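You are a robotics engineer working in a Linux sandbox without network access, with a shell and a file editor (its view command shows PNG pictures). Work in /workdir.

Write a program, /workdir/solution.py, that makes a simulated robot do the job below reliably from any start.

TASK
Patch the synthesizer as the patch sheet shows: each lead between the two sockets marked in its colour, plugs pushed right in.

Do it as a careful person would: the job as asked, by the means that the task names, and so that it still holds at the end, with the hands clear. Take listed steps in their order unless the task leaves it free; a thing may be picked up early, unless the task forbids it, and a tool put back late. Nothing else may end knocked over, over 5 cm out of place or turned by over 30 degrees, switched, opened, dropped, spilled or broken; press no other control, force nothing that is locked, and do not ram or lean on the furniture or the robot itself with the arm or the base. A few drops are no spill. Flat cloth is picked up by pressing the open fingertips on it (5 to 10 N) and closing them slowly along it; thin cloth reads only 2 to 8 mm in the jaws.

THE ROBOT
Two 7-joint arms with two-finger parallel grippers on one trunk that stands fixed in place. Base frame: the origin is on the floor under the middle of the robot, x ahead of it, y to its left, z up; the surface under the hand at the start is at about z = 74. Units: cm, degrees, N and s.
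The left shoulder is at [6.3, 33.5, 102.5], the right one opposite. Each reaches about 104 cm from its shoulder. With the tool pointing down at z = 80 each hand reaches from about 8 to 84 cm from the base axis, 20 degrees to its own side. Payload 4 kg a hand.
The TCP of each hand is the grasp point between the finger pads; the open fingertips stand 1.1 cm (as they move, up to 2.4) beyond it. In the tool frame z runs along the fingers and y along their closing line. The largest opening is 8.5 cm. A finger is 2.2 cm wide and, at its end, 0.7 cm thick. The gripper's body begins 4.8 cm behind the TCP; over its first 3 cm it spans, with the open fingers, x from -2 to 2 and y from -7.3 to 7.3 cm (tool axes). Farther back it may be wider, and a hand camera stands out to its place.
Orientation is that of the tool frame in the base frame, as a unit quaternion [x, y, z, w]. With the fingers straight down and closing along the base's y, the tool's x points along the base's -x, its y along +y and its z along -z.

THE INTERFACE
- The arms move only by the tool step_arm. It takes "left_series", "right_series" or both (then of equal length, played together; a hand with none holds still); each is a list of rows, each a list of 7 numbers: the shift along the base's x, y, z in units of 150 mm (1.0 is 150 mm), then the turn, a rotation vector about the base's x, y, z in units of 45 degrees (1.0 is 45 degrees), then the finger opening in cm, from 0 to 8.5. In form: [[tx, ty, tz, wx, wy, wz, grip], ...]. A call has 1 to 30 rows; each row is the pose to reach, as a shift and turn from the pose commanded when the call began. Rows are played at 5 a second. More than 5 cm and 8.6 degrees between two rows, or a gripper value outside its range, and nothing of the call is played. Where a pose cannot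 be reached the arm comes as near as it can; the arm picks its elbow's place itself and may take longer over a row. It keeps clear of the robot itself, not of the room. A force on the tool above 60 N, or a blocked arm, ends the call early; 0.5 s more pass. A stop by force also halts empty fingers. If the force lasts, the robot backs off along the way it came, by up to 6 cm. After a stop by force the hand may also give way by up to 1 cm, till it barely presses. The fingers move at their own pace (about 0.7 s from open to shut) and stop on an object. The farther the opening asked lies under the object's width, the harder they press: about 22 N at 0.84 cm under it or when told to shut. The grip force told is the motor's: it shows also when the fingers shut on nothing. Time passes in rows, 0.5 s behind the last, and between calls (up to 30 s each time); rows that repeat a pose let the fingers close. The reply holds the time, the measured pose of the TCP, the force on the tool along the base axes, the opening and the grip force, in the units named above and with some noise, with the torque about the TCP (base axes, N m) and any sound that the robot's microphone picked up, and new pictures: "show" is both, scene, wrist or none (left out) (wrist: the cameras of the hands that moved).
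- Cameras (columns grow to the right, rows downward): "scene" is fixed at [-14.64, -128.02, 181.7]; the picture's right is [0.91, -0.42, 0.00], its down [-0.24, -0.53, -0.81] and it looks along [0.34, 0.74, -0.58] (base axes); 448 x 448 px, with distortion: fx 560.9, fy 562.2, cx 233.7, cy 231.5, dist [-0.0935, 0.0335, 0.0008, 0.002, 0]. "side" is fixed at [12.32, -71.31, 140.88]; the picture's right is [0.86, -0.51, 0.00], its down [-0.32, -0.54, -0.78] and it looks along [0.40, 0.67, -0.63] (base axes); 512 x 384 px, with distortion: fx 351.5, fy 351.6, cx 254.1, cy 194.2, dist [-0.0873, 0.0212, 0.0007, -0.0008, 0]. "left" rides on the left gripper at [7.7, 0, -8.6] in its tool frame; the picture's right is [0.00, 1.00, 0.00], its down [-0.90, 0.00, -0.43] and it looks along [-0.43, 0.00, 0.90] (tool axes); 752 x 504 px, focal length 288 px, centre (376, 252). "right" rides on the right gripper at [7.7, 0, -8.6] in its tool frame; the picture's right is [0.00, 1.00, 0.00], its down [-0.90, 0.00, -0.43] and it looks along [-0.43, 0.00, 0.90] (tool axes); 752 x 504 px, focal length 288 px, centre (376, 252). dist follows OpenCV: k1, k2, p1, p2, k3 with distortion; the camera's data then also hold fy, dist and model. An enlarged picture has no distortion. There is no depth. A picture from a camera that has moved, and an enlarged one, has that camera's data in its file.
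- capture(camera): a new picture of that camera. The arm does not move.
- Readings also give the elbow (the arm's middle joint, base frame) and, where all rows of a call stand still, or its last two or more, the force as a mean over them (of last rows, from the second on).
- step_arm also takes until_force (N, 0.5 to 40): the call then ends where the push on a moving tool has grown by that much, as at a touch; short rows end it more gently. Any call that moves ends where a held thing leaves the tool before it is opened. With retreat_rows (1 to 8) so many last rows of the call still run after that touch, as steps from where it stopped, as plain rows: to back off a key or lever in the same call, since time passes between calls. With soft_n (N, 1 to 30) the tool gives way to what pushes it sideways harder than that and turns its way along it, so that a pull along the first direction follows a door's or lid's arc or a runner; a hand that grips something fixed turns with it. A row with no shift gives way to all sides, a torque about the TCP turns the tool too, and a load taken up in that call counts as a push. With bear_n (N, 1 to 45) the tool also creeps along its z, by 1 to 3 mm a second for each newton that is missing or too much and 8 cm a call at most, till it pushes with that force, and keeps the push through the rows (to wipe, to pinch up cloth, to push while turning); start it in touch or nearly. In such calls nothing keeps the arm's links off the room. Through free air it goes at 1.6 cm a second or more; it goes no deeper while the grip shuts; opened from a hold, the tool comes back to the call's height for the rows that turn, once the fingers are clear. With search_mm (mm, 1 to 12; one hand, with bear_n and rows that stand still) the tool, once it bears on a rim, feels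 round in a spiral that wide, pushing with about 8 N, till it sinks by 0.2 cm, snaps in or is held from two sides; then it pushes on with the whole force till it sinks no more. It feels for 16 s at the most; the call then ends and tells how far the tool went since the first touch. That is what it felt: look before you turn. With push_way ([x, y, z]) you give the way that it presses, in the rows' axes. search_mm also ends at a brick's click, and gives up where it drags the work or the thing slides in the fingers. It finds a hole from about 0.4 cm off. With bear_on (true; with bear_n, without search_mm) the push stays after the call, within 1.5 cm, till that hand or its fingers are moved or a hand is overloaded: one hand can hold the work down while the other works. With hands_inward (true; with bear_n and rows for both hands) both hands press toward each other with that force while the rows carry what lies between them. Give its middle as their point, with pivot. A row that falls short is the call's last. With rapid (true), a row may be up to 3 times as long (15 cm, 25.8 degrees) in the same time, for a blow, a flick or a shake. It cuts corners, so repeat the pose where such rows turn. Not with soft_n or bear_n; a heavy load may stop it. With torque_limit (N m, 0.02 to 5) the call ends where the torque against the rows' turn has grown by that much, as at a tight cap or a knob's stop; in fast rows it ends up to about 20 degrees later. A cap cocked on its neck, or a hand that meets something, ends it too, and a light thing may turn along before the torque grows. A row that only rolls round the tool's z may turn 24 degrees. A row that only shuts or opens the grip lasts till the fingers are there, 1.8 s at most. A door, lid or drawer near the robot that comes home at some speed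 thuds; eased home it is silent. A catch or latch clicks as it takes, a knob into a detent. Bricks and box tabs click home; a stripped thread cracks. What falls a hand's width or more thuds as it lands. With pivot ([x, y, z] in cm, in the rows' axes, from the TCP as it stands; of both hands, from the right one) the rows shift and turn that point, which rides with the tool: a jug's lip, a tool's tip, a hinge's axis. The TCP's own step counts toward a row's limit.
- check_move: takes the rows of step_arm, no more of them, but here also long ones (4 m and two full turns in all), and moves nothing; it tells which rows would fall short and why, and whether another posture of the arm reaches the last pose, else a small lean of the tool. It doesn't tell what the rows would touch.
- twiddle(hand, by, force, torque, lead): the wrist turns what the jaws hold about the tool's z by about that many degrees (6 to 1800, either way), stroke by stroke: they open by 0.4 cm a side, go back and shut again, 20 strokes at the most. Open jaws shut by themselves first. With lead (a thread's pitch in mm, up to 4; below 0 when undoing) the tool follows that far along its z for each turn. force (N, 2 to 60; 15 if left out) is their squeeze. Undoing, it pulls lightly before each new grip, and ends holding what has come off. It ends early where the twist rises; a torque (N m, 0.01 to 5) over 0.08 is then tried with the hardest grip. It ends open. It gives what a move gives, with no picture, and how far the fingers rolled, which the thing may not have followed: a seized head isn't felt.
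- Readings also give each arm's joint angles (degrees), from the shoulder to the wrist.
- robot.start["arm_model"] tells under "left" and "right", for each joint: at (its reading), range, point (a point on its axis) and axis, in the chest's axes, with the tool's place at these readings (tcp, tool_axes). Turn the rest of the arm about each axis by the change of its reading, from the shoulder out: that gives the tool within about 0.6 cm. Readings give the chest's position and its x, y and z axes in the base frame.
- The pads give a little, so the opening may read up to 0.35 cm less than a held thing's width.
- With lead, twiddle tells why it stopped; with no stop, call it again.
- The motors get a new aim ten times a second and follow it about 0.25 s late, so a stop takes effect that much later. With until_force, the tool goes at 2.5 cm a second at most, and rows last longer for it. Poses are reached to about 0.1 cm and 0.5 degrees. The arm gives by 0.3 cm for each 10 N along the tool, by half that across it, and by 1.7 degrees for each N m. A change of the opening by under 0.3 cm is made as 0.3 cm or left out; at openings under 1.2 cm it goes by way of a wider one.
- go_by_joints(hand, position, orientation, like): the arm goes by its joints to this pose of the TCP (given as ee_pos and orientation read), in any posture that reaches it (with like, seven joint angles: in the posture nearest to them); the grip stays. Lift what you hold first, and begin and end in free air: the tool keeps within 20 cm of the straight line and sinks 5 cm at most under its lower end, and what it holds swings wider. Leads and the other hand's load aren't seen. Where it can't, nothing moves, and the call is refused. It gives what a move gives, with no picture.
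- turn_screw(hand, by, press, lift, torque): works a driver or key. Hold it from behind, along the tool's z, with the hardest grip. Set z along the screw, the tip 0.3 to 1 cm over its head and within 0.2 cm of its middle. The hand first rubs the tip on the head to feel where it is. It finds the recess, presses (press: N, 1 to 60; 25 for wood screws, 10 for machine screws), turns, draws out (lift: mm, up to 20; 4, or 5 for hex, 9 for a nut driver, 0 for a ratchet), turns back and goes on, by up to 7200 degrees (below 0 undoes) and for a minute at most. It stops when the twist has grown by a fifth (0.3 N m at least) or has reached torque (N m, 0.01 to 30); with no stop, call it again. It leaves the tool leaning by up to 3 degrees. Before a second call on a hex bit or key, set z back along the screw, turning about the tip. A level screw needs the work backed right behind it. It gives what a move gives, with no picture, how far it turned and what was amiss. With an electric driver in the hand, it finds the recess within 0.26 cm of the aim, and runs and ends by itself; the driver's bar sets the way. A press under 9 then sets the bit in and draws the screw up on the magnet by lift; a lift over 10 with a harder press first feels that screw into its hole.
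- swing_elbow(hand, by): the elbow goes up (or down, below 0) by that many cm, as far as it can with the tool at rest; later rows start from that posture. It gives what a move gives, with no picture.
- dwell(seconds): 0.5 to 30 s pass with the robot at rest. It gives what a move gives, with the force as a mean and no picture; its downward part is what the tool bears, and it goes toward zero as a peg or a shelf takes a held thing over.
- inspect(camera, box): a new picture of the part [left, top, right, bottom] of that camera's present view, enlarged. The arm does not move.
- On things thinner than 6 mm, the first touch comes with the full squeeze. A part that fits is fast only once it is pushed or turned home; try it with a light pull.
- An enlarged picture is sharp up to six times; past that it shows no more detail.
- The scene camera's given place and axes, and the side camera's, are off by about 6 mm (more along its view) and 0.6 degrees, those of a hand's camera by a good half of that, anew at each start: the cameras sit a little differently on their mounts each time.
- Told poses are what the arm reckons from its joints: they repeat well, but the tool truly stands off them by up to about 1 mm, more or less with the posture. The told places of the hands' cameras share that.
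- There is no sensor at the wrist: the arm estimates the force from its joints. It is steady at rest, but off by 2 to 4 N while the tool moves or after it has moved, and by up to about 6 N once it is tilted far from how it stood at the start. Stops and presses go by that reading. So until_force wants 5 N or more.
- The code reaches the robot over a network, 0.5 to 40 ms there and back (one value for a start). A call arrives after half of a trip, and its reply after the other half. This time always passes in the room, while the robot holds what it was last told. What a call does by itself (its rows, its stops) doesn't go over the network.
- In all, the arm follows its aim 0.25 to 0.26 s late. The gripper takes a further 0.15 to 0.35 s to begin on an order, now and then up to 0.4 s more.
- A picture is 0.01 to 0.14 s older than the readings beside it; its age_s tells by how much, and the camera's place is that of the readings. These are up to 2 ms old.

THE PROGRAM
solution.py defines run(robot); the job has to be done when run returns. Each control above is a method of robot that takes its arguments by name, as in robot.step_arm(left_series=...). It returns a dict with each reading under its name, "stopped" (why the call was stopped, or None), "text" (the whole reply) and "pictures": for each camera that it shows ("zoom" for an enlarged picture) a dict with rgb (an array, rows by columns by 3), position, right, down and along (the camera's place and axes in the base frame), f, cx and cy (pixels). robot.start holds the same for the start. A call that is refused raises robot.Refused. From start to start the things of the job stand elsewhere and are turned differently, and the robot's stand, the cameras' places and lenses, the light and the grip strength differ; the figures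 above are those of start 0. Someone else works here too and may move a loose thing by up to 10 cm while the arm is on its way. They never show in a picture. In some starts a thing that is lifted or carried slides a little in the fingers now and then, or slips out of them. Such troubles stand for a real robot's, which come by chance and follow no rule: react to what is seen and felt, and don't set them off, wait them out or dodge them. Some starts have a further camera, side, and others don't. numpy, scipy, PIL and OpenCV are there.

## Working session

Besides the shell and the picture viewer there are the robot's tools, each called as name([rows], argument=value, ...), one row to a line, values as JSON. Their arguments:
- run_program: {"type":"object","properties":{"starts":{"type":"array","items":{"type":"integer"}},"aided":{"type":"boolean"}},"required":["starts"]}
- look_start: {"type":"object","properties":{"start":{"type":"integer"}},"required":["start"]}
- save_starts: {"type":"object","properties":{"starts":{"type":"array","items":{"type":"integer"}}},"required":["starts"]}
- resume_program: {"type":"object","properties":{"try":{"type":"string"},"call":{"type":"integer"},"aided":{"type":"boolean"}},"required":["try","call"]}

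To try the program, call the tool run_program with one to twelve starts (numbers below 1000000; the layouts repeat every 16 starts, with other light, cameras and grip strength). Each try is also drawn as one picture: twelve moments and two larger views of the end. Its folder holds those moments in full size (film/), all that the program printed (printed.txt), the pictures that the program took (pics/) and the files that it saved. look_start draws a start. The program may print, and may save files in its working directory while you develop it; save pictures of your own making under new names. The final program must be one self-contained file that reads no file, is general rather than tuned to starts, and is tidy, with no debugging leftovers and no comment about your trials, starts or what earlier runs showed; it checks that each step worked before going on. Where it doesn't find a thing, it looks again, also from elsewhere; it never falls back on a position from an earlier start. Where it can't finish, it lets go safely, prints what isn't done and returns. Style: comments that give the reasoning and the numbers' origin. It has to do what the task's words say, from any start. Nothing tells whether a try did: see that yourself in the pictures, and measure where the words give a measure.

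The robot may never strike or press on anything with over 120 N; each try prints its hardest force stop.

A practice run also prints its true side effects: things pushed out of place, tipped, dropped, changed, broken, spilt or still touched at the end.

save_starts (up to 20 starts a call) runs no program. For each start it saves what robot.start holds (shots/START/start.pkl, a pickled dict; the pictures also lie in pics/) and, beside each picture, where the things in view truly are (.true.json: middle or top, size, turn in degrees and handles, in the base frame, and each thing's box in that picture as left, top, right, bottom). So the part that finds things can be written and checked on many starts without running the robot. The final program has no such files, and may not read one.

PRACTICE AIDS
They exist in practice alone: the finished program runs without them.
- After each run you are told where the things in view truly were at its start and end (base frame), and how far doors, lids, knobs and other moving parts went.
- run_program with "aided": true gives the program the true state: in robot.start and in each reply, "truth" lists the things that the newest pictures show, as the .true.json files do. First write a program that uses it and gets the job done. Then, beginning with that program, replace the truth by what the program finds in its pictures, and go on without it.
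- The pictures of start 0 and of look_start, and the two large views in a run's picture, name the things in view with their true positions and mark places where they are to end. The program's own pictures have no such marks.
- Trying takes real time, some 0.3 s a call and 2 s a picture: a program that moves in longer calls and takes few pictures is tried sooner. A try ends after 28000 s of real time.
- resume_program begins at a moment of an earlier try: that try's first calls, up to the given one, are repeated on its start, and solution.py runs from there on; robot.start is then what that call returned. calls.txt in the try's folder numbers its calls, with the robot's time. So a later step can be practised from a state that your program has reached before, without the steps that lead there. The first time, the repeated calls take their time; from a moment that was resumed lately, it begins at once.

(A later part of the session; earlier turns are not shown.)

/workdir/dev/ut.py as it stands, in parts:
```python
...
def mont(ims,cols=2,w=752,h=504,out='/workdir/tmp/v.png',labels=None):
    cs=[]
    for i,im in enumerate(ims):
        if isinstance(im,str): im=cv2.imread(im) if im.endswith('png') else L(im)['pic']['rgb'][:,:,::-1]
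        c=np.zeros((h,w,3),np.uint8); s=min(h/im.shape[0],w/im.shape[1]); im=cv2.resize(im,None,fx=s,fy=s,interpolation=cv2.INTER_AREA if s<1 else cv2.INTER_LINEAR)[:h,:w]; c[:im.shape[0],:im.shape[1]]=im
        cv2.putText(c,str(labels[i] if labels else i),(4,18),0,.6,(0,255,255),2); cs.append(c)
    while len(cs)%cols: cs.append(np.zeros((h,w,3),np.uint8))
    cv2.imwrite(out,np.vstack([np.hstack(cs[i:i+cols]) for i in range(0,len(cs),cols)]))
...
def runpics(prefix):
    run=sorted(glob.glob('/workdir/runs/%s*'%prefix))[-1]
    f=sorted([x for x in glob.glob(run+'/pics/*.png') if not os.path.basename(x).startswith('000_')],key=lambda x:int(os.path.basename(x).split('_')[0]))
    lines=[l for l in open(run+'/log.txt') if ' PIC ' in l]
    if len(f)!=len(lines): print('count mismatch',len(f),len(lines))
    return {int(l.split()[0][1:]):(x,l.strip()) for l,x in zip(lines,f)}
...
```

run_program(starts=[32,33,34,35,36,37,39,41,42,43,45,47])

```text
start 32: the program ran to its end; ended at 1064 s after 454 calls; force stops 0; side effects: none; picture: runs/020_start32/film.png
truly, at the start (base frame, cm): red patch lead middle [54.5, -33.8, 74.4]; red plug middle [43.3, -35.6, 74.7], turned -92.0 degrees; red plug middle [43.5, -31.7, 74.7], turned 88.0 degrees; yellow patch lead middle [48.7, -15.0, 74.3]; yellow plug middle [37.6, -17.0, 74.7], turned -90.0 degrees; yellow plug middle [37.6, -13.0, 74.7], turned 90.0 degrees; green patch lead middle [45.9, -7.5, 74.3]; green plug middle [34.8, -9.8, 74.7], turned -89.0 degrees; green plug middle [34.7, -5.8, 74.7], turned 92.0 degrees; blue patch lead middle [52.6, -40.5, 74.3]; blue plug middle [41.6, -42.9, 74.7], turned -86.0 degrees; blue plug middle [41.3, -39.0, 74.7], turned 94.0 degrees; purple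 patch lead middle [55.0, -20.9, 74.3]; purple plug middle [44.3, -24.6, 74.7], turned -81.0 degrees; purple plug middle [43.7, -20.7, 74.7], turned 99.0 degrees; synthesizer amp knob middle [46.8, 5.2, 80.0], turned to 135.0 degrees (shut 0.0, open 270.0)
truly, at the end (base frame, cm): red patch lead middle [41.1, 23.4, 84.7]; red plug middle [44.2, 33.7, 79.9], turned -172.0 degrees; red plug middle [43.0, 11.9, 79.9], turned -59.0 degrees; yellow patch lead middle [39.9, 25.7, 82.9]; yellow plug middle [42.6, 28.6, 79.9], turned -174.0 degrees; yellow plug middle [46.0, 22.1, 79.9], turned -31.0 degrees; green patch lead middle [47.0, 20.9, 87.6]; green plug middle [44.5, 17.0, 79.9], turned -32.0 degrees; green plug middle [41.1, 23.6, 79.9], turned -169.0 degrees; blue patch lead middle [44.5, 12.2, 87.6]; blue plug middle [41.4, 6.8, 79.9], turned -55.0 degrees; blue plug middle [39.5, 18.5, 79.9], turned -167.0 degrees; purple patch lead middle [33.9, 12.7, 82.4]; purple plug middle [38.0, 13.4, 79.9], turned -172.0 degrees; purple plug middle [36.5, 8.4, 79.9], turned -77.0 degrees; synthesizer amp knob middle [46.8, 5.2, 80.0], turned to 135.0 degrees (shut 0.0, open 270.0)
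truly, parts that move: synthesizer amp knob turns from 0 (shut) to 270 (open) degrees: 135 at the start, 135 to 135 on the way, 135 at the end; synthesizer tone knob turns from 0 (shut) to 270 (open) degrees: 135 at the start, 135 to 135 on the way, 135 at the end; synthesizer filter knob turns from 0 (shut) to 270 (open) degrees: 135 at the start, 135 to 135 on the way, 135 at the end; synthesizer envelope knob turns from 0 (shut) to 270 (open) degrees: 135 at the start, 135 to 135 on the way, 135 at the end; synthesizer clock knob turns from 0 (shut) to 270 (open) degrees: 135 at the start, 135 to 135 on the way, 135 at the end; synthesizer wobble knob turns from 0 (shut) to 270 (open) degrees: 135 at the start, 135 to 135 on the way, 135 at the end
Done: 5 leads are patched as the sheet shows.

start 33: the program ran to its end; ended at 1140 s after 495 calls; force stops 0; side effects: none; picture: runs/020_start33/film.png
truly, at the start (base frame, cm): red patch lead middle [50.2, -30.3, 74.3]; red plug middle [38.8, -30.1, 74.7], turned -104.0 degrees; red plug middle [39.8, -26.2, 74.7], turned 77.0 degrees; yellow patch lead middle [43.7, -9.9, 74.3]; yellow plug middle [32.6, -12.0, 74.7], turned -90.0 degrees; yellow plug middle [32.6, -8.0, 74.7], turned 90.0 degrees; green patch lead middle [49.3, 4.4, 74.3]; green plug middle [39.2, -0.6, 74.7], turned -74.0 degrees; green plug middle [38.1, 3.3, 74.7], turned 106.0 degrees; blue patch lead middle [49.1, -36.9, 74.3]; blue plug middle [37.9, -38.0, 74.7], turned -92.0 degrees; blue plug middle [38.1, -34.0, 74.7], turned 88.0 degrees; purple patch lead middle [43.7, -16.8, 74.3]; purple plug middle [32.6, -18.8, 74.7], turned -90.0 degrees; purple plug middle [32.6, -14.8, 74.7], turned 90.0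 degrees; synthesizer amp knob middle [46.8, 12.1, 80.0], turned to 135.0 degrees (shut 0.0, open 270.0)
truly, at the end (base frame, cm): red patch lead middle [34.4, 26.9, 84.2]; red plug middle [34.2, 37.7, 79.9], turned -171.0 degrees; red plug middle [40.9, 16.9, 79.9], turned -34.0 degrees; yellow patch lead middle [40.9, 32.6, 85.8]; yellow plug middle [40.1, 27.5, 79.9], turned -13.0 degrees; yellow plug middle [34.6, 32.4, 79.9], turned -166.0 degrees; green patch lead middle [33.2, 24.7, 82.7]; green plug middle [34.9, 27.1, 79.9], turned -170.0 degrees; green plug middle [40.5, 22.2, 79.9], turned -14.0 degrees; blue patch lead middle [34.6, 16.2, 83.7]; blue plug middle [35.3, 21.9, 79.9], turned 177.0 degrees; blue plug middle [41.3, 11.6, 79.9], turned -35.0 degrees; purple patch lead middle [39.0, 12.8, 89.1]; purple plug middle [36.1, 11.3, 79.9], turned -60.0 degrees; purple plug middle [35.7, 16.6, 79.9], turned -166.0 degrees; synthesizer clock knob middle [44.9, 38.5, 80.0], turned to 135.0 degrees (shut 0.0, open 270.0)
truly, parts that move: synthesizer amp knob turns from 0 (shut) to 270 (open) degrees: 135 at the start, 135 to 135 on the way, 135 at the end; synthesizer filter knob turns from 0 (shut) to 270 (open) degrees: 135 at the start, 135 to 135 on the way, 135 at the end; synthesizer envelope knob turns from 0 (shut) to 270 (open) degrees: 135 at the start, 135 to 135 on the way, 135 at the end; synthesizer tone knob turns from 0 (shut) to 270 (open) degrees: 135 at the start, 135 to 135 on the way, 135 at the end; synthesizer clock knob turns from 0 (shut) to 270 (open) degrees: 135 at the start, 135 to 135 on the way, 135 at the end; synthesizer wobble knob turns from 0 (shut) to 270 (open) degrees: 135 at the start, 135 to 135 on the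 way, 135 at the end
Done: 5 leads are patched as the sheet shows.

start 34: the program ran to its end; ended at 1076 s after 465 calls; force stops 0; side effects: none; picture: runs/020_start34/film.png
truly, at the start (base frame, cm): red patch lead middle [53.0, -32.2, 74.3]; red plug middle [42.2, -35.4, 74.7], turned -84.0 degrees; red plug middle [41.8, -31.5, 74.7], turned 97.0 degrees; yellow patch lead middle [48.7, -15.0, 74.3]; yellow plug middle [37.6, -17.0, 74.7], turned -90.0 degrees; yellow plug middle [37.6, -13.0, 74.7], turned 90.0 degrees; green patch lead middle [45.5, -7.9, 74.3]; green plug middle [34.4, -10.0, 74.7], turned -90.0 degrees; green plug middle [34.3, -6.0, 74.7], turned 91.0 degrees; blue patch lead middle [49.5, -41.3, 74.3]; blue plug middle [38.4, -43.5, 74.7], turned -89.0 degrees; blue plug middle [38.4, -39.5, 74.7], turned 91.0 degrees; purple patch lead middle [47.2, -23.3, 74.3]; purple plug middle [35.9, -24.3, 74.7], turned -96.0 degrees; purple plug middle [36.3, -20.3, 74.7], turned 85.0 degrees; synthesizer amp knob middle [44.5, 5.6, 80.0], turned to 135.0 degrees (shut 0.0, open 270.0)
truly, at the end (base frame, cm): red patch lead middle [40.1, 22.3, 88.3]; red plug middle [39.9, 11.8, 79.9], turned -50.0 degrees; red plug middle [38.5, 33.5, 79.9], turned -170.0 degrees; yellow patch lead middle [44.3, 26.5, 86.2]; yellow plug middle [41.8, 22.2, 79.9], turned -23.0 degrees; yellow plug middle [37.6, 28.3, 79.9], turned -157.0 degrees; green patch lead middle [34.3, 19.9, 83.0]; green plug middle [36.7, 23.1, 79.9], turned -170.0 degrees; green plug middle [40.8, 17.0, 79.9], turned -26.0 degrees; blue patch lead middle [33.5, 12.5, 83.0]; blue plug middle [35.7, 17.9, 79.9], turned -170.0 degrees; blue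 plug middle [39.0, 6.5, 79.9], turned -44.0 degrees; purple patch lead middle [37.6, 7.7, 88.4]; purple plug middle [33.9, 7.5, 79.9], turned -73.0 degrees; purple plug middle [34.8, 12.7, 79.9], turned -170.0 degrees; synthesizer amp knob middle [44.5, 5.6, 80.0], turned to 135.0 degrees (shut 0.0, open 270.0)
truly, parts that move: synthesizer amp knob turns from 0 (shut) to 270 (open) degrees: 135 at the start, 135 to 135 on the way, 135 at the end; synthesizer tone knob turns from 0 (shut) to 270 (open) degrees: 135 at the start, 135 to 135 on the way, 135 at the end; synthesizer filter knob turns from 0 (shut) to 270 (open) degrees: 135 at the start, 135 to 135 on the way, 135 at the end; synthesizer envelope knob turns from 0 (shut) to 270 (open) degrees: 135 at the start, 135 to 135 on the way, 135 at the end; synthesizer clock knob turns from 0 (shut) to 270 (open) degrees: 135 at the start, 135 to 135 on the way, 135 at the end; synthesizer wobble knob turns from 0 (shut) to 270 (open) degrees: 135 at the start, 135 to 135 on the way, 135 at the end
Done: 5 leads are patched as the sheet shows.

start 35: the program ran to its end; ended at 1118 s after 475 calls; force stops 0; side effects: none; picture: runs/020_start35/film.png
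truly, at the start (base frame, cm): red patch lead middle [44.5, -25.9, 74.3]; red plug middle [33.7, -29.8, 74.7], turned -84.0 degrees; red plug middle [33.3, -25.9, 74.7], turned 96.0 degrees; yellow patch lead middle [48.7, -5.2, 74.5]; yellow plug middle [37.6, -6.9, 74.7], turned -90.0 degrees; yellow plug middle [37.6, -3.0, 74.7], turned -90.0 degrees; green patch lead middle [58.0, -3.1, 74.3]; green plug middle [46.9, -4.9, 74.7], turned -91.0 degrees; green plug middle [46.9, -1.0, 74.7], turned 90.0 degrees; blue patch lead middle [53.7, -31.4, 74.3]; blue plug middle [42.6, -33.4, 74.7], turned -90.0 degrees; blue plug middle [42.7, -29.7, 74.7], turned 93.0 degrees; purple patch lead middle [48.7, -11.8, 74.3]; purple plug middle [37.6, -13.8, 74.7], turned -90.0 degrees; purple plug middle [37.6, -9.8, 74.7], turned 90.0 degrees; synthesizer amp knob middle [51.7, 17.3, 80.0], turned to 135.0 degrees (shut 0.0, open 270.0)
truly, at the end (base frame, cm): red patch lead middle [35.3, 27.5, 84.5]; red plug middle [31.6, 37.7, 79.9], turned -172.0 degrees; red plug middle [44.5, 20.0, 79.9], turned -10.0 degrees; yellow patch lead middle [32.5, 30.1, 83.2]; yellow plug middle [33.7, 32.8, 79.9], turned -178.0 degrees; yellow plug middle [40.5, 29.8, 79.9], turned 16.0 degrees; green patch lead middle [34.5, 25.8, 82.8]; green plug middle [35.7, 27.9, 79.9], turned -179.0 degrees; green plug middle [42.5, 24.9, 79.9], turned 12.0 degrees; blue patch lead middle [38.6, 17.3, 83.8]; blue plug middle [37.7, 23.0, 79.9], turned -175.0 degrees; blue plug middle [46.5, 15.1, 79.9], turned -9.0 degrees; purple patch lead middle [44.1, 15.8, 88.8]; purple plug middle [41.7, 13.2, 79.9], turned -38.0 degrees; purple plug middle [39.7, 18.1, 79.9], turned -169.0 degrees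; synthesizer amp knob middle [51.7, 17.3, 80.0], turned to 135.0 degrees (shut 0.0, open 270.0)
truly, parts that move: synthesizer amp knob turns from 0 (shut) to 270 (open) degrees: 135 at the start, 135 to 135 on the way, 135 at the end; synthesizer filter knob turns from 0 (shut) to 270 (open) degrees: 135 at the start, 135 to 135 on the way, 135 at the end; synthesizer envelope knob turns from 0 (shut) to 270 (open) degrees: 135 at the start, 135 to 135 on the way, 135 at the end; synthesizer clock knob turns from 0 (shut) to 270 (open) degrees: 135 at the start, 135 to 135 on the way, 135 at the end; synthesizer wobble knob turns from 0 (shut) to 270 (open) degrees: 135 at the start, 135 to 135 on the way, 135 at the end; synthesizer tone knob turns from 0 (shut) to 270 (open) degrees: 135 at the start, 135 to 135 on the way, 135 at the end
Done: 5 leads are patched as the sheet shows.

start 36: the program ran to its end; ended at 2170 s after 1074 calls; force stops 0; side effects: red lead is still touched; picture: runs/020_start36/film.png
truly, at the start (base frame, cm): red patch lead middle [49.3, -28.0, 74.3]; red plug middle [38.4, -31.0, 74.7], turned -85.0 degrees; red plug middle [38.0, -27.1, 74.7], turned 96.0 degrees; yellow patch lead middle [48.7, -9.9, 74.3]; yellow plug middle [37.6, -12.0, 74.7], turned -90.0 degrees; yellow plug middle [37.6, -8.0, 74.7], turned 90.0 degrees; green patch lead middle [48.7, -0.1, 74.3]; green plug middle [37.5, -1.2, 74.7], turned -95.0 degrees; green plug middle [37.8, 2.8, 74.7], turned 86.0 degrees; blue patch lead middle [53.7, -36.4, 74.3]; blue plug middle [42.6, -38.4, 74.7], turned -90.0 degrees; blue plug middle [42.6, -34.4, 74.7], turned 90.0 degrees; purple patch lead middle [48.5, -16.7, 74.3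]; purple plug middle [37.4, -18.9, 74.7], turned -88.0 degrees; purple plug middle [37.3, -15.0, 74.7], turned 92.0 degrees; synthesizer amp knob middle [44.1, 11.0, 80.0], turned to 135.0 degrees (shut 0.0, open 270.0)
truly, at the end (base frame, cm): red patch lead middle [37.2, 14.3, 99.3]; red plug middle [34.4, 10.5, 99.1], turned -163.0 degrees; red plug middle [37.1, 13.9, 89.4], turned -26.0 degrees; yellow patch lead middle [38.2, 31.8, 83.0]; yellow plug middle [41.1, 34.6, 79.9], turned 179.0 degrees; yellow plug middle [44.2, 27.9, 79.9], turned -29.0 degrees; green patch lead middle [45.0, 26.7, 87.6]; green plug middle [42.4, 22.9, 79.9], turned -30.0 degrees; green plug middle [39.3, 29.7, 79.9], turned -180.0 degrees; blue patch lead middle [34.3, 19.6, 83.0]; blue plug middle [37.5, 24.7, 79.9], turned -174.0 degrees; blue plug middle [38.8, 12.9, 79.9], turned -47.0 degrees; purple patch lead middle [31.5, 19.1, 82.3]; purple plug middle [35.7, 19.7, 79.9], turned -177.0 degrees; purple plug middle [33.9, 14.7, 79.9], turned -77.0 degrees; synthesizer amp knob middle [44.1, 11.0, 80.0], turned to 135.0 degrees (shut 0.0, open 270.0)
truly, parts that move: synthesizer amp knob turns from 0 (shut) to 270 (open) degrees: 135 at the start, 135 to 135 on the way, 135 at the end; synthesizer filter knob turns from 0 (shut) to 270 (open) degrees: 135 at the start, 135 to 135 on the way, 135 at the end; synthesizer envelope knob turns from 0 (shut) to 270 (open) degrees: 135 at the start, 135 to 135 on the way, 135 at the end; synthesizer tone knob turns from 0 (shut) to 270 (open) degrees: 135 at the start, 135 to 135 on the way, 135 at the end; synthesizer clock knob turns from 0 (shut) to 270 (open) degrees: 135 at the start, 135 to 135 on the way, 135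 at the end; synthesizer wobble knob turns from 0 (shut) to 270 (open) degrees: 135 at the start, 135 to 135 on the way, 135 at the end
Not done: the red lead is not patched.

start 37: the program ran to its end; ended at 1115 s after 470 calls; force stops 0; side effects: none; picture: runs/020_start37/film.png
truly, at the start (base frame, cm): red patch lead middle [47.5, -20.1, 74.3]; red plug middle [36.2, -20.5, 74.7], turned -100.0 degrees; red plug middle [36.9, -16.6, 74.7], turned 80.0 degrees; yellow patch lead middle [43.7, 0.1, 74.3]; yellow plug middle [32.6, -2.0, 74.7], turned -90.0 degrees; yellow plug middle [32.6, 2.0, 74.7], turned 90.0 degrees; green patch lead middle [51.7, 10.4, 74.3]; green plug middle [41.4, 5.8, 74.7], turned -76.0 degrees; green plug middle [40.4, 9.6, 74.7], turned 105.0 degrees; blue patch lead middle [48.7, -26.8, 74.4]; blue plug middle [37.6, -28.4, 74.7], turned -90.0 degrees; blue plug middle [37.6, -24.4, 74.7], turned 90.0 degrees; purple patch lead middle [43.7, -6.8, 74.3]; purple plug middle [32.6, -8.8, 74.7], turned -90.0 degrees; purple plug middle [32.6, -4.8, 74.7], turned 90.0 degrees; synthesizer amp knob middle [47.3, 23.1, 80.0], turned to 135.0 degrees (shut 0.0, open 270.0)
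truly, at the end (base frame, cm): red patch lead middle [30.8, 33.2, 85.1]; red plug middle [26.8, 43.0, 79.9], turned -178.0 degrees; red plug middle [40.1, 25.7, 79.9], turned -10.0 degrees; yellow patch lead middle [27.8, 35.4, 83.4]; yellow plug middle [28.9, 38.1, 79.9], turned -179.0 degrees; yellow plug middle [35.8, 35.4, 79.9], turned 15.0 degrees; green patch lead middle [30.0, 31.0, 82.9]; green plug middle [31.0, 33.3, 79.9], turned -173.0 degrees; green plug middle [37.9, 30.5, 79.9], turned 10.0 degrees; blue patch lead middle [33.7, 23.4, 83.0]; blue plug middle [33.2, 28.4, 79.9], turned -177.0 degrees; blue plug middle [42.2, 20.8, 79.9], turned -10.0 degrees; purple patch lead middle [32.0, 21.7, 82.9]; purple plug middle [35.3, 23.6, 79.9], turned -175.0 degrees; purple plug middle [37.4, 18.7, 79.9], turned -36.0 degrees; synthesizer amp knob middle [47.3, 23.1, 80.0], turned to 135.0 degrees (shut 0.0, open 270.0)
truly, parts that move: synthesizer amp knob turns from 0 (shut) to 270 (open) degrees: 135 at the start, 135 to 135 on the way, 135 at the end; synthesizer filter knob turns from 0 (shut) to 270 (open) degrees: 135 at the start, 135 to 135 on the way, 135 at the end; synthesizer envelope knob turns from 0 (shut) to 270 (open) degrees: 135 at the start, 135 to 135 on the way, 135 at the end; synthesizer clock knob turns from 0 (shut) to 270 (open) degrees: 135 at the start, 135 to 135 on the way, 135 at the end; synthesizer wobble knob turns from 0 (shut) to 270 (open) degrees: 135 at the start, 135 to 135 on the way, 135 at the end; synthesizer tone knob turns from 0 (shut) to 270 (open) degrees: 135 at the start, 135 to 135 on the way, 135 at the end
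Done: 5 leads are patched as the sheet shows.

start 39: the program ran to its end; ended at 4378 s after 2228 calls; force stops 15, the hardest at 93 N; side effects: none; picture: runs/020_start39/film.png
truly, at the start (base frame, cm): red patch lead middle [48.8, -18.4, 74.3]; red plug middle [37.7, -20.5, 74.7], turned -90.0 degrees; red plug middle [37.7, -16.5, 74.7], turned 91.0 degrees; yellow patch lead middle [43.7, 0.0, 74.3]; yellow plug middle [32.6, -2.0, 74.7], turned -90.0 degrees; yellow plug middle [32.6, 2.0, 74.7], turned 90.0 degrees; green patch lead middle [53.9, 12.3, 74.4]; green plug middle [43.2, 8.1, 74.7], turned -79.0 degrees; green plug middle [42.5, 12.0, 74.7], turned 101.0 degrees; blue patch lead middle [49.2, -25.8, 74.3]; blue plug middle [38.1, -27.5, 74.7], turned -91.0 degrees; blue plug middle [38.1, -23.6, 74.7], turned 89.0 degrees; purple patch lead middle [45.2, -7.4, 74.3]; purple plug middle [34.1, -9.5, 74.7], turned -90.0 degrees; purple plug middle [34.1, -5.5, 74.7], turned 91.0 degrees; synthesizer amp knob middle [45.3, 21.1, 80.0], turned to 135.0 degrees (shut 0.0, open 270.0)
truly, at the end (base frame, cm): red patch lead middle [50.3, -21.8, 74.3]; red plug middle [39.8, -26.6, 74.7], turned 108.0 degrees; red plug middle [40.2, -24.9, 74.7], turned -64.0 degrees; yellow patch lead middle [36.2, 41.0, 83.0]; yellow plug middle [38.6, 44.0, 79.9], turned -178.0 degrees; yellow plug middle [42.7, 37.8, 79.9], turned -22.0 degrees; green patch lead middle [42.6, 8.2, 89.3]; green plug middle [45.8, -1.1, 86.6], turned 131.0 degrees; green plug middle [41.2, 13.0, 77.6], turned 10.0 degrees; blue patch lead middle [50.0, -28.2, 74.3]; blue plug middle [38.6, -29.7, 74.7], turned -92.0 degrees; blue plug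 middle [39.5, -28.2, 74.7], turned 101.0 degrees; purple patch lead middle [45.0, -6.8, 74.3]; purple plug middle [33.8, -9.5, 74.7], turned -87.0 degrees; purple plug middle [34.0, -5.5, 74.7], turned 94.0 degrees; synthesizer tone knob middle [48.2, 36.8, 80.0], turned to 135.0 degrees (shut 0.0, open 270.0)
truly, parts that move: synthesizer amp knob turns from 0 (shut) to 270 (open) degrees: 135 at the start, 135 to 135 on the way, 135 at the end; synthesizer filter knob turns from 0 (shut) to 270 (open) degrees: 135 at the start, 135 to 135 on the way, 135 at the end; synthesizer tone knob turns from 0 (shut) to 270 (open) degrees: 135 at the start, 135 to 135 on the way, 135 at the end; synthesizer envelope knob turns from 0 (shut) to 270 (open) degrees: 135 at the start, 135 to 135 on the way, 135 at the end; synthesizer clock knob turns from 0 (shut) to 270 (open) degrees: 135 at the start, 135 to 135 on the way, 135 at the end; synthesizer wobble knob turns from 0 (shut) to 270 (open) degrees: 135 at the start, 135 to 135 on the way, 135 at the end
Not done: the green lead is not patched.
Not done: the red lead is not patched.
Not done: the blue lead is not patched.
Not done: the purple lead is not patched.

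start 41: the program ran to its end; ended at 1105 s after 480 calls; force stops 0; side effects: none; picture: runs/020_start41/film.png
truly, at the start (base frame, cm): red patch lead middle [50.5, -33.8, 74.3]; red plug middle [39.4, -35.7, 74.7], turned -91.0 degrees; red plug middle [39.4, -31.7, 74.7], turned 90.0 degrees; yellow patch lead middle [48.7, -14.9, 74.3]; yellow plug middle [37.6, -17.0, 74.7], turned -90.0 degrees; yellow plug middle [37.6, -13.0, 74.7], turned 90.0 degrees; green patch lead middle [60.7, -4.7, 74.3]; green plug middle [49.9, -7.9, 74.7], turned -83.0 degrees; green plug middle [49.4, -4.0, 74.7], turned 98.0 degrees; blue patch lead middle [53.7, -41.4, 74.3]; blue plug middle [42.6, -43.4, 74.7], turned -90.0 degrees; blue plug middle [42.6, -39.4, 74.7], turned 90.0 degrees; purple patch lead middle [48.7, -21.8, 74.3]; purple plug middle [37.6, -23.8, 74.7], turned -90.0 degrees; purple plug middle [37.6, -19.8, 74.7], turned 90.0 degrees; synthesizer amp knob middle [52.4, 8.9, 80.0], turned to 135.0 degrees (shut 0.0, open 270.0)
truly, at the end (base frame, cm): red patch lead middle [37.2, 20.9, 85.2]; red plug middle [34.1, 31.0, 79.9], turned -175.0 degrees; red plug middle [45.4, 12.3, 79.9], turned -26.0 degrees; yellow patch lead middle [34.3, 23.2, 83.5]; yellow plug middle [35.7, 25.9, 79.9], turned 179.0 degrees; yellow plug middle [42.2, 22.4, 79.9], turned 11.0 degrees; green patch lead middle [36.0, 18.6, 82.9]; green plug middle [37.3, 20.9, 79.9], turned -174.0 degrees; green plug middle [43.8, 17.4, 79.9], turned 1.0 degrees; blue patch lead middle [39.4, 10.5, 83.3]; blue plug middle [38.9, 15.8, 79.9], turned 179.0 degrees; blue plug middle [47.0, 7.3, 79.9], turned -16.0 degrees; purple patch lead middle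 [36.8, 8.9, 83.0]; purple plug middle [40.5, 10.8, 79.9], turned -177.0 degrees; purple plug middle [42.0, 5.7, 79.9], turned -36.0 degrees; synthesizer envelope knob middle [50.8, 14.0, 80.0], turned to 135.0 degrees (shut 0.0, open 270.0)
truly, parts that move: synthesizer amp knob turns from 0 (shut) to 270 (open) degrees: 135 at the start, 135 to 135 on the way, 135 at the end; synthesizer tone knob turns from 0 (shut) to 270 (open) degrees: 135 at the start, 135 to 135 on the way, 135 at the end; synthesizer filter knob turns from 0 (shut) to 270 (open) degrees: 135 at the start, 135 to 135 on the way, 135 at the end; synthesizer envelope knob turns from 0 (shut) to 270 (open) degrees: 135 at the start, 135 to 135 on the way, 135 at the end; synthesizer clock knob turns from 0 (shut) to 270 (open) degrees: 135 at the start, 135 to 135 on the way, 135 at the end; synthesizer wobble knob turns from 0 (shut) to 270 (open) degrees: 135 at the start, 135 to 135 on the way, 135 at the end
Done: 5 leads are patched as the sheet shows.

start 42: the program ran to its end; ended at 1086 s after 458 calls; force stops 0; side effects: none; picture: runs/020_start42/film.png
truly, at the start (base frame, cm): red patch lead middle [44.4, -18.1, 74.3]; red plug middle [33.3, -20.5, 74.7], turned -90.0 degrees; red plug middle [33.3, -16.5, 74.7], turned 91.0 degrees; yellow patch lead middle [43.7, -0.2, 74.3]; yellow plug middle [32.6, -2.0, 74.7], turned -90.0 degrees; yellow plug middle [32.6, 2.0, 74.7], turned 90.0 degrees; green patch lead middle [45.8, 6.2, 74.4]; green plug middle [34.5, 5.4, 74.7], turned -98.0 degrees; green plug middle [35.0, 9.3, 74.7], turned 82.0 degrees; blue patch lead middle [49.2, -24.0, 74.4]; blue plug middle [38.9, -28.6, 74.7], turned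 -75.0 degrees; blue plug middle [37.9, -24.8, 74.7], turned 105.0 degrees; purple patch lead middle [43.7, -6.9, 74.3]; purple plug middle [32.6, -8.8, 74.7], turned -90.0 degrees; purple plug middle [32.6, -4.8, 74.7], turned 90.0 degrees; synthesizer amp knob middle [49.4, 19.9, 80.0], turned to 135.0 degrees (shut 0.0, open 270.0)
truly, at the end (base frame, cm): red patch lead middle [36.0, 33.7, 85.4]; red plug middle [34.4, 44.2, 79.9], turned -175.0 degrees; red plug middle [43.0, 24.2, 79.9], turned -29.0 degrees; yellow patch lead middle [33.7, 36.0, 83.2]; yellow plug middle [35.3, 39.0, 79.9], turned -176.0 degrees; yellow plug middle [41.3, 34.6, 79.9], turned -1.0 degrees; green patch lead middle [34.6, 30.8, 82.9]; green plug middle [36.1, 33.7, 79.9], turned -175.0 degrees; green plug middle [42.1, 29.4, 79.9], turned 4.0 degrees; blue patch lead middle [36.5, 23.2, 83.0]; blue plug middle [37.0, 28.5, 79.9], turned -174.0 degrees; blue plug middle [43.9, 18.9, 79.9], turned -28.0 degrees; purple patch lead middle [34.3, 21.7, 82.6]; purple plug middle [37.9, 23.3, 79.9], turned -175.0 degrees; purple plug middle [38.8, 18.1, 79.9], turned -52.0 degrees; synthesizer envelope knob middle [48.6, 25.1, 80.0], turned to 135.0 degrees (shut 0.0, open 270.0)
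truly, parts that move: synthesizer amp knob turns from 0 (shut) to 270 (open) degrees: 135 at the start, 135 to 135 on the way, 135 at the end; synthesizer envelope knob turns from 0 (shut) to 270 (open) degrees: 135 at the start, 135 to 135 on the way, 135 at the end; synthesizer filter knob turns from 0 (shut) to 270 (open) degrees: 135 at the start, 135 to 135 on the way, 135 at the end; synthesizer tone knob turns from 0 (shut) to 270 (open) degrees: 135 at the start, 135 to 135 on the way, 135 at the end; synthesizer clock knob turns from 0 (shut) to 270 (open) degrees: 135 at the start, 135 to 135 on the way, 135 at the end; synthesizer wobble knob turns from 0 (shut) to 270 (open) degrees: 135 at the start, 135 to 135 on the way, 135 at the end
Done: 5 leads are patched as the sheet shows.

start 43: the program ran to its end; ended at 5475 s after 2742 calls; force stops 3, the hardest at 68 N; side effects: blue lead a on the floor; blue lead b on the floor; purple lead a on the floor; purple lead b on the floor; patch sheet is still touched; green lead b is still touched; picture: runs/020_start43/film.png
truly, at the start (base frame, cm): red patch lead middle [60.8, -34.8, 74.3]; red plug middle [49.5, -35.7, 74.7], turned -97.0 degrees; red plug middle [50.0, -31.8, 74.7], turned 83.0 degrees; yellow patch lead middle [58.7, -15.0, 74.3]; yellow plug middle [47.6, -17.0, 74.7], turned -90.0 degrees; yellow plug middle [47.6, -13.0, 74.7], turned 90.0 degrees; green patch lead middle [71.1, -10.5, 74.5]; green plug middle [60.0, -10.4, 74.7], turned -96.0 degrees; green plug middle [60.4, -6.5, 74.7], turned 84.0 degrees; blue patch lead middle [63.7, -41.6, 74.4]; blue plug middle [52.6, -43.4, 74.7], turned -90.0 degrees; blue plug middle [52.6, -39.4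, 74.7], turned 90.0 degrees; purple patch lead middle [60.5, -22.9, 74.3]; purple plug middle [49.3, -24.2, 74.7], turned -94.0 degrees; purple plug middle [49.5, -20.2, 74.7], turned 87.0 degrees; synthesizer amp knob middle [58.2, 3.7, 80.0], turned to 135.0 degrees (shut 0.0, open 270.0)
truly, at the end (base frame, cm): red patch lead middle [60.5, -33.9, 74.3]; red plug middle [49.3, -36.8, 74.7], turned -87.0 degrees; red plug middle [50.2, -35.2, 74.7], turned 110.0 degrees; yellow patch lead middle [53.4, 24.4, 87.5]; yellow plug middle [52.8, 19.7, 79.9], turned -26.0 degrees; yellow plug middle [47.7, 25.0, 79.9], turned -167.0 degrees; green patch lead middle [22.7, 3.5, 77.1]; green plug middle [28.5, -5.9, 72.6], turned -84.0 degrees; green plug middle [10.1, 7.0, 75.2], turned 145.0 degrees; blue patch lead middle [20.5, -11.0, 6.6]; blue plug middle [10.2, -13.0, 5.1], turned -95.0 degrees; blue plug middle [19.8, -15.1, 0.7], turned 81.0 degrees; purple patch lead middle [25.2, -21.8, 0.7]; purple plug middle [24.6, -24.6, 0.7], turned 8.0 degrees; purple plug middle [25.4, -12.6, 0.7], turned 20.0 degrees; synthesizer tone knob middle [58.5, 19.6, 80.0], turned to 131.1 degrees (shut 0.0, open 270.0)
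truly, parts that move: synthesizer amp knob turns from 0 (shut) to 270 (open) degrees: 135 at the start, 135 to 135 on the way, 135 at the end; synthesizer tone knob turns from 0 (shut) to 270 (open) degrees: 135 at the start, 131.1 to 135 on the way, 131.1 at the end; synthesizer filter knob turns from 0 (shut) to 270 (open) degrees: 135 at the start, 135 to 135 on the way, 135 at the end; synthesizer envelope knob turns from 0 (shut) to 270 (open) degrees: 135 at the start, 135 to 135 on the way, 135 at the end; synthesizer clock knob turns from 0 (shut) to 270 (open) degrees: 135 at the start, 135 to 135 on the way, 135 at the end; synthesizer wobble knob turns from 0 (shut) to 270 (open) degrees: 135 at the start, 135 to 135 on the way, 135 at the end
Not done: the green lead is not patched.
Not done: the red lead is not patched.
Not done: the blue lead is not patched.
Not done: the purple lead is not patched.

start 45: the program ran to its end; ended at 1374 s after 596 calls; force stops 0; side effects: none; picture: runs/020_start45/film.png
truly, at the start (base frame, cm): red patch lead middle [48.7, -27.8, 74.3]; red plug middle [37.8, -30.8, 74.7], turned -86.0 degrees; red plug middle [37.5, -26.8, 74.7], turned 95.0 degrees; yellow patch lead middle [43.7, -9.9, 74.3]; yellow plug middle [32.6, -12.0, 74.7], turned -90.0 degrees; yellow plug middle [32.6, -8.0, 74.7], turned 90.0 degrees; green patch lead middle [53.3, -0.8, 74.3]; green plug middle [42.8, -4.9, 74.7], turned -79.0 degrees; green plug middle [42.0, -1.0, 74.7], turned 101.0 degrees; blue patch lead middle [49.7, -35.8, 74.3]; blue plug middle [38.7, -38.1, 74.7], turned -89.0 degrees; blue plug middle [38.6, -34.2, 74.7], turned 92.0 degrees; purple patch lead middle [43.7, -16.8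, 74.3]; purple plug middle [32.6, -18.8, 74.7], turned -90.0 degrees; purple plug middle [32.6, -14.8, 74.7], turned 90.0 degrees; synthesizer amp knob middle [47.3, 10.1, 80.0], turned to 135.0 degrees (shut 0.0, open 270.0)
truly, at the end (base frame, cm): red patch lead middle [40.7, 25.3, 87.8]; red plug middle [41.7, 15.3, 79.9], turned -47.0 degrees; red plug middle [36.4, 36.5, 79.9], turned -167.0 degrees; yellow patch lead middle [42.7, 31.1, 85.0]; yellow plug middle [41.6, 25.9, 79.9], turned -11.0 degrees; yellow plug middle [36.4, 31.2, 79.9], turned -172.0 degrees; green patch lead middle [34.4, 22.9, 83.0]; green plug middle [36.4, 25.9, 79.9], turned 179.0 degrees; green plug middle [41.6, 20.6, 79.9], turned -7.0 degrees; blue patch lead middle [35.8, 15.9, 85.8]; blue plug middle [36.5, 20.6, 79.9], turned 81.0 degrees; blue plug middle [41.7, 10.0, 79.9], turned -49.0 degrees; purple patch lead middle [32.7, 15.0, 82.9]; purple plug middle [36.5, 15.3, 79.9], turned 159.0 degrees; purple plug middle [36.5, 10.0, 79.9], turned -55.0 degrees; synthesizer filter knob middle [47.3, 20.7, 80.0], turned to 135.0 degrees (shut 0.0, open 270.0)
truly, parts that move: synthesizer amp knob turns from 0 (shut) to 270 (open) degrees: 135 at the start, 135 to 135 on the way, 135 at the end; synthesizer filter knob turns from 0 (shut) to 270 (open) degrees: 135 at the start, 135 to 135 on the way, 135 at the end; synthesizer tone knob turns from 0 (shut) to 270 (open) degrees: 135 at the start, 135 to 135 on the way, 135 at the end; synthesizer envelope knob turns from 0 (shut) to 270 (open) degrees: 135 at the start, 135 to 135 on the way, 135 at the end; synthesizer clock knob turns from 0 (shut) to 270 (open) degrees: 135 at the start, 135 to 135 on the way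, 135 at the end; synthesizer wobble knob turns from 0 (shut) to 270 (open) degrees: 135 at the start, 135 to 135 on the way, 135 at the end
Done: 5 leads are patched as the sheet shows.

start 47: the program ran to its end; ended at 1261 s after 544 calls; force stops 0; side effects: none; picture: runs/020_start47/film.png
truly, at the start (base frame, cm): red patch lead middle [54.6, -33.3, 74.3]; red plug middle [43.7, -36.2, 74.7], turned -86.0 degrees; red plug middle [43.4, -32.2, 74.7], turned 95.0 degrees; yellow patch lead middle [48.7, -15.0, 74.3]; yellow plug middle [37.6, -17.0, 74.7], turned -90.0 degrees; yellow plug middle [37.6, -13.0, 74.7], turned 90.0 degrees; green patch lead middle [49.9, -0.2, 74.4]; green plug middle [40.2, -6.0, 74.7], turned -68.0 degrees; green plug middle [38.7, -2.4, 74.7], turned 113.0 degrees; blue patch lead middle [53.7, -41.4, 74.3]; blue plug middle [42.6, -43.4, 74.7], turned -90.0 degrees; blue plug middle [42.6, -39.4, 74.7], turned 90.0 degrees; purple patch lead middle [48.7, -21.8, 74.3]; purple plug middle [37.6, -23.8, 74.7], turned -90.0 degrees; purple plug middle [37.6, -19.8, 74.7], turned 90.0 degrees; synthesizer amp knob middle [54.2, 7.8, 80.1], turned to 135.0 degrees (shut 0.0, open 270.0)
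truly, at the end (base frame, cm): red patch lead middle [42.3, 22.8, 83.8]; red plug middle [41.1, 33.2, 79.9], turned -170.0 degrees; red plug middle [48.1, 12.6, 79.9], turned -42.0 degrees; yellow patch lead middle [47.8, 28.2, 85.8]; yellow plug middle [47.2, 23.1, 79.9], turned -9.0 degrees; yellow plug middle [41.5, 27.9, 79.9], turned -169.0 degrees; green patch lead middle [48.3, 22.7, 86.2]; green plug middle [47.6, 17.8, 79.9], turned -19.0 degrees; green plug middle [42.0, 22.7, 79.9], turned -166.0 degrees; blue patch lead middle [41.5, 11.9, 83.0]; blue plug middle [42.5, 17.4, 79.9], turned -173.0 degrees; blue plug middle [48.6, 7.3, 79.9], turned -27.0 degrees; purple patch lead middle [40.8, 9.0, 82.2]; purple plug middle [42.9, 12.1, 79.9], turned -174.0 degrees; purple plug middle [43.4, 6.8, 79.9], turned -159.0 degrees; synthesizer tone knob middle [52.7, 23.6, 80.0], turned to 135.0 degrees (shut 0.0, open 270.0)
truly, parts that move: synthesizer amp knob turns from 0 (shut) to 270 (open) degrees: 135 at the start, 135 to 135 on the way, 135 at the end; synthesizer tone knob turns from 0 (shut) to 270 (open) degrees: 135 at the start, 135 to 135 on the way, 135 at the end; synthesizer filter knob turns from 0 (shut) to 270 (open) degrees: 135 at the start, 135 to 135 on the way, 135 at the end; synthesizer envelope knob turns from 0 (shut) to 270 (open) degrees: 135 at the start, 135 to 135 on the way, 135 at the end; synthesizer clock knob turns from 0 (shut) to 270 (open) degrees: 135 at the start, 135 to 135 on the way, 135 at the end; synthesizer wobble knob turns from 0 (shut) to 270 (open) degrees: 135 at the start, 135 to 135 on the way, 135 at the end
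Done: 5 leads are patched as the sheet shows.
```

```bash
cd /workdir/dev; python3 tl.py 020 | sed 's/pick ho1 catch P1 /~/; s/ho2 P2 /~/' | tr -d '\n' | sed 's#/020#\n020#g' | cut -c1-1500
```

```text
020_start32 survey   YELLOW: ~p ~p   GREEN: ~noring p ~p   RED: ~p ~p   BLUE: ~noring p ~p   PURPLE: ~noring s p ~p inspect g1 ok
020_start33 survey   YELLOW: ~p ~s p   GREEN: ~noring p ~p   RED: ~p ~p   BLUE: pick [#295 a hand fell short of its pose] [#304 a hand fell short of its pose] ~front2.74 noring p ~p   PURPLE: ~noring p ~p inspect g1 g1 ok
020_start34 survey   YELLOW: ~front2.68 s p ~p   GREEN: ~front2.70 noring p ~s p   RED: ~p ~p   BLUE: pick ho1 turned8 catch P1 front2.68 noring p ~p   PURPLE: ~front2.68 noring p ~p inspect g2 g1 g1 ok
020_start35 survey   YELLOW: ~p ~p   GREEN: ~p ~p   RED: ~p ~p   BLUE: ~noring p ~p   PURPLE: ~s p ~p inspect g1 ok
020_start36 survey   YELLOW: ~front2.70 p ~p   GREEN: ~noring p ~p   RED: ~[#244 a hand fell short of its pose] P1 [#249 a hand fell short of its pose] P1 [#254 a hand fell short of its pose] start_afresh ho1 catch askew28@88 askew26@-18 P1 [#304 a hand fell short of its pose] P1 [#309 a hand fell short of its pose] P1 [#314 a hand fell short of its pose] start_afresh ho1 turned11 catch askew29@-173 [#354 free plug was not seen hanging] catch [#368 free plug was not seen hanging] catch askew28@-172 [#389 free plug was not seen hanging] start_afresh pick ho1 catch [#442 free plug was not seen hanging] catch [#456 free plug was not seen hanging] catch askew27@-161 P1 [#478 a hand fell short of its pose] start_afresh start_afresh   BLUE: ~noring p ~p   PURPLE: ~p ~p inspect g1 ok   RED: pick [#693 a hand fell short of its pose] [#699 a hand fell short of its pose] pick [#710 plug was not seen again from close by] pick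 ho1 catch askew43@-9 [#763 free plug was not seen hanging] catch askew41@-13 [#785 free plug was not seen hanging] catch askew42@-13 [#807 free plug was not seen hanging] start_afresh pick [#833 no loose plug was found] start_afresh pick [#845 no loose plug was found] pick [#857 no loose plug was found] pick [#869 no loose plug was found] start_afresh pick [#881 no loose plug was found] pick [#893 no loose plug was found] pick [#905 no loose plug was found] start_afresh inspect g1 ok pick [#928 no loose plug was found] pick [#940 no loose plug was found] pick [#953
020_start37 survey   YELLOW: ~p ~s p   GREEN: ~p ~p   RED: ~p ~p   BLUE: ~noring p ~s p   PURPLE: ~p ~p inspect ok
020_start39 survey   YELLOW: ~p ~p   GREEN: pick ho1 turned11 catch [#159 free plug was not seen hanging] catch [#169 free plug was not seen hanging] catch [#179 free plug was not seen hanging] start_afresh [#187 a move was stopped: stopped in row 10 (left hand): force on tool passe] catch [#196 free plug was not seen hanging] catch [#206 free plug was not seen hanging] catch [#217 free plug was not seen hanging] start_afresh [#225 a move was stopped: stopped in row 10 (left hand): force on tool passe] catch [#235 free plug was not seen hanging] catch [#245 free plug was not seen hanging] catch [#255 free plug was not seen hanging] start_afresh [#263 a move was stopped: stopped in row 10 (left hand): force on tool passe] catch [#272 free plug was not seen hanging] catch [#282 free plug was not seen hanging] catch [#292 free plug was not seen hanging] start_afresh [#300 a move was stopped: stopped in row 9 (left hand): force on tool passed] start_afresh [#304 a move was stopped: stopped in row 9 (left hand): force on tool passed] start_afresh [#308 a move was stopped: stopped in row 9 (left hand):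 force on tool passed] start_afresh [#312 a move was stopped: stopped in row 10 (left hand): force on tool passe] start_afresh [#316 a move was stopped: stopped in row 10 (left hand): force on tool passe] let_go   RED: pick [#329 no loose plug was found] pick [#342 no loose plug was found] pick [#355 no loose plug was found] start_afresh pick [#367 no loose plug was found] pick [#379 
020_start41 survey   YELLOW: ~s p ~s p   GREEN: ~s p ~p   RED: ~p ~p   BLUE: ~noring s p ~p   PURPLE: pick ho1 catch [#402 free plug was not seen hanging] catch P1 front3.62 s p ~p inspect g1 g1 g1 g1 ok
020_start42 survey   YELLOW: ~p ~p   GREEN: ~noring p ~p   RED: ~p ~p   BLUE: ~noring s p ~p   PURPLE: ~noring p ~p inspect g1 ok
020_start43 survey   YELLOW: ~p ~p   GREEN: pick ho1 catch [#159 free plug was not seen hanging] catch [#169 free plug was not seen hanging] catch [#179 free plug was not seen hanging] start_afresh pick ho1 catch [#222 free plug was not seen hanging] catch [#232 free plug was not seen hanging] catch [#242 free plug was not seen hanging] start_afresh [#250 a move was stopped: stopped in row 8 (left hand): force on tool passed] catch [#258 free plug was not seen hanging] catch [#268 free plug was not seen hanging] catch [#278 free plug was not seen hanging] start_afresh [#286 a move was stopped: stopped in row 9 (left hand): force on tool passed] catch [#294 free plug was not seen hanging] catch [#304 free plug was not seen hanging] catch [#314 free plug was not seen hanging] start_afresh   RED: pick [#337 no loose plug was found] pick [#349 no loose plug was found] pick [#362 no loose plug was found] start_afresh pick [#374 no loose plug was found] pick [#386 no loose plug was found] pick [#398 no loose plug was found] start_afresh pick [#410 no loose plug was found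] pick [#422 no loose plug was found] pick [#434 no loose plug was found] start_afresh pick [#446 no loose plug was found] pick [#459 no loose plug was found] pick [#471 no loose plug was found] start_afresh   BLUE: ~[#512 way down to socket is blocked] P1 [#518 way down to socket is blocked] P1 [#524 way down to socket is blocked] start_afresh ho1 catch askew27@84 askew26@-25 P1 frontNone [#565 way down to socket i
020_start45 survey   YELLOW: ~s p ~p   GREEN: ~noring p ~s p   RED: pick [#217 a hand fell short of its pose] [#225 a hand fell short of its pose] ~p ~p   BLUE: ~noring p UNHOOK0 ho2 {#375 pop} P2 p   PURPLE: ~front4.22 noring [#447 pin did not touch panel where it should] P1 front1.64 noring s p ~p inspect g3 g1 g1 g1 g1 g1   BLUE: unplug {#526 pop} catch P1 noring p UNHOOK0 ~p inspect g1 ok
020_start47 survey   YELLOW: ~p ~p   GREEN: ~noring p ~p   RED: ~p ~p   BLUE: ~noring p ~p   PURPLE: ~noring p ~p [#440 plug did not snap in] unplug {#453 pop} catch askew38@112 askew39@3 P1 noring p ho2 P2 p inspect g1 g1 g1 g1 g1 ok
```

```bash
cd /workdir/dev; python3 -c "
from ut import *
ims=[];lab=[]
for r,a,b in (('020_start39',125,170),('020_start43',125,170),('020_start41',375,415)):
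    P=runpics(r); ks=[k for k in P if a<=k<=b and ('sight_' in P[k][1] )][:6]
    ims+=[P[k][0] for k in ks]; lab+=[r[-2:]+':%d'%k for k in ks]
    while len(ims)%6: ims.append(np.zeros((10,10,3),np.uint8)); lab.append('')
mont(ims,6,300,235,labels=lab)"; grep -A32 "STEP green hand_over_first" ../runs/020_start39/log.txt | head -33 | cut -c1-170
```

```text
STEP green hand_over_first
#136 t=327 step_ r lift>glide p=[ 41.11   7.78 114.52] y=10 l=-0 F=[-2.0, -1.1, -4.1] w=0.63 g=37.0 q=42 36 -20 40 12 106 135 
#137 t=331 step_ r travel>glide p=[ 41.08   6.38 113.86] y=-62 l=-0 F=[-1.3, -0.4, -4.1] w=0.63 g=36.9 q=46 32 -5 47 2 102 68 
#138 t=336 step_ r travel>glide p=[ 41.02   3.71 112.68] y=163 l=-0 F=[-1.7, -1.3, -4.0] w=0.63 g=37.6 q=57 28 22 56 -10 98 -56 
#139 t=340 step_ r travel>glide p=[ 41.08   2.2  112.05] y=90 l=0 F=[-2.3, -1.2, -3.3] w=0.63 g=36.9 q=65 28 39 61 -17 96 -122 
#140 t=342 swing r travel>glide>mind_elbow p=[ 41.08   2.2  112.03] y=90 l=0 F=[-2.0, -1.0, -3.2] w=0.63 g=36.9 q=65 28 37 61 -17 96 -123 right hand out of reach, approac
#141 t=344 step_ r travel>glide p=[ 41.17   2.25 112.  ] y=90 l=45 F=[-0.9, -1.3, -2.6] w=0.63 g=36.6 q=47 11 32 99 -54 68 -86 
#142 t=348 step_ l travel>glide p=[ 46.18  10.41 122.44] y=90 l=-25 F=[-1.0, -1.7, -0.7] w=4.03 g=0.0 q=18 15 7 62 -26 98 74 
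#143 PIC left attempt>hand_over_first>take_over>sight_given>look_closely
#144 t=350 step_ l travel>glide p=[ 36.16  10.59 122.62] y=90 l=-25 F=[-0.2, -0.2, -0.8] w=4.03 g=0.0 q=21 1 4 78 -24 93 70 
#145 PIC left attempt>hand_over_first>take_over>sight_given>look_closely
  handing [-0.02 -0.19  0.15] 10.685936270452657 0.757071547420965
#146 t=352 step_ l take_over>glide p=[ 41.17  12.14 120.2 ] y=90 l=-36 F=[-0.4, -1.1, 0.2] w=4.03 g=0.1 q=13 5 10 84 -37 89 87 
#147 t=353 step_ l take_over>glide p=[ 41.11   9.07 116.31] y=90 l=-35 F=[-1.6, -1.7, 0.4] w=4.03 g=0.1 q=16 6 8 90 -36 81 86 
#148 t=355 step_ l take_over>glide p=[ 41.15   7.52 113.81] y=90 l=-35 F=[-1.0, -1.7, -1.0] w=4.03 g=0.0 q=17 7 6 93 -37 76 86 
#149 t=357 step_ l hand_over_first>take_over>set_grip>rest p=[ 41.15   7.52 113.81] y=90 l=-36 F=[-1.1, -1.6, -1.1] w=1.35 g=38.7 q=17 7 6 93 -37 76 87 
#150 t=359 step_ r take_over>let_go>set_grip>rest p=[ 41.17   2.26 111.99] y=90 l=45 F=[-0.9, -2.0, 0.2] w=2.48 g=0.1 q=47 11 32 99 -54 68 -86 
#151 t=360 step_ r shift>glide p=[ 41.11  -2.69 117.04] y=90 l=45 F=[-1.1, -0.6, -0.9] w=2.48 g=0.0 q=43 7 34 94 -50 77 -89 
STEP green catch
#152 t=362 step_ r travel>glide p=[ 37.99 -11.72 105.95] y=90 l=45 F=[-1.6, -0.8, -0.2] w=8.51 g=0.0 q=32 8 38 115 -52 74 -62 
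#153 t=366 step_ l travel>glide p=[ 44.31   6.19 119.1 ] y=160 l=-25 F=[-0.8, -1.4, -1.3] w=1.35 g=38.6 q=34 4 -7 81 9 71 -22 
#154 t=368 step_ r sight_hanging>glide p=[ 39.29  -4.99 100.62] y=90 l=60 F=[-1.5, -2.9, -0.3] w=8.51 g=0.1 q=29 23 35 124 -77 78 -36 
#155 t=369 swing r sight_hanging>glide>mind_elbow p=[ 39.29  -5.01 100.66] y=90 l=60 F=[-0.9, -2.4, -0.7] w=8.51 g=0.0 q=18 21 21 124 -75 72 -38 right hand out of reach, 
#156 t=371 step_ r sight_hanging>glide p=[35.26 -4.95 90.66] y=90 l=90 F=[-1.1, -2.4, 0.8] w=8.51 g=0.0 q=-4 64 2 132 -85 91 16 
#157 PIC right attempt>catch>sight_hanging>look_closely
#158 t=372 step_ r sight_hanging>glide p=[43.29 -4.93 90.74] y=90 l=90 F=[-2.5, -2.1, 0.7] w=8.51 g=0.0 q=-3 62 2 117 -86 92 -0 
#159 PIC right attempt>catch>sight_hanging>look_closely
TROUBLE green the free plug was not seen hanging
STEP back_off
#160 t=376 step_ l attempt>back_off>rest p=[ 44.32   6.22 119.1 ] y=160 l=-25 F=[-1.4, -1.9, -2.9] w=1.35 g=39.1 q=34 4 -7 81 9 71 -22 
#161 t=378 step_ r attempt>back_off>rest p=[43.26 -4.93 90.74] y=90 l=90 F=[-2.7, -2.1, 0.6] w=8.51 g=0.0 q=-3 62 2 118 -86 92 -0 
#162 t=379 step_ r shift>glide p=[ 43.27 -13.    90.73] y=90 l=90 F=[-1.5, 0.4, 1.6] w=8.51 g=0.1 q=-11 62 7 115 -76 97 -1 
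#163 t=381 step_ r travel>glide p=[ 43.24 -12.9  104.  ] y=90 l=45 F=[-0.3, -1.8, 0.9] w=8.51 g=0.0 q=13 15 20 109 -53 73 -60 
```

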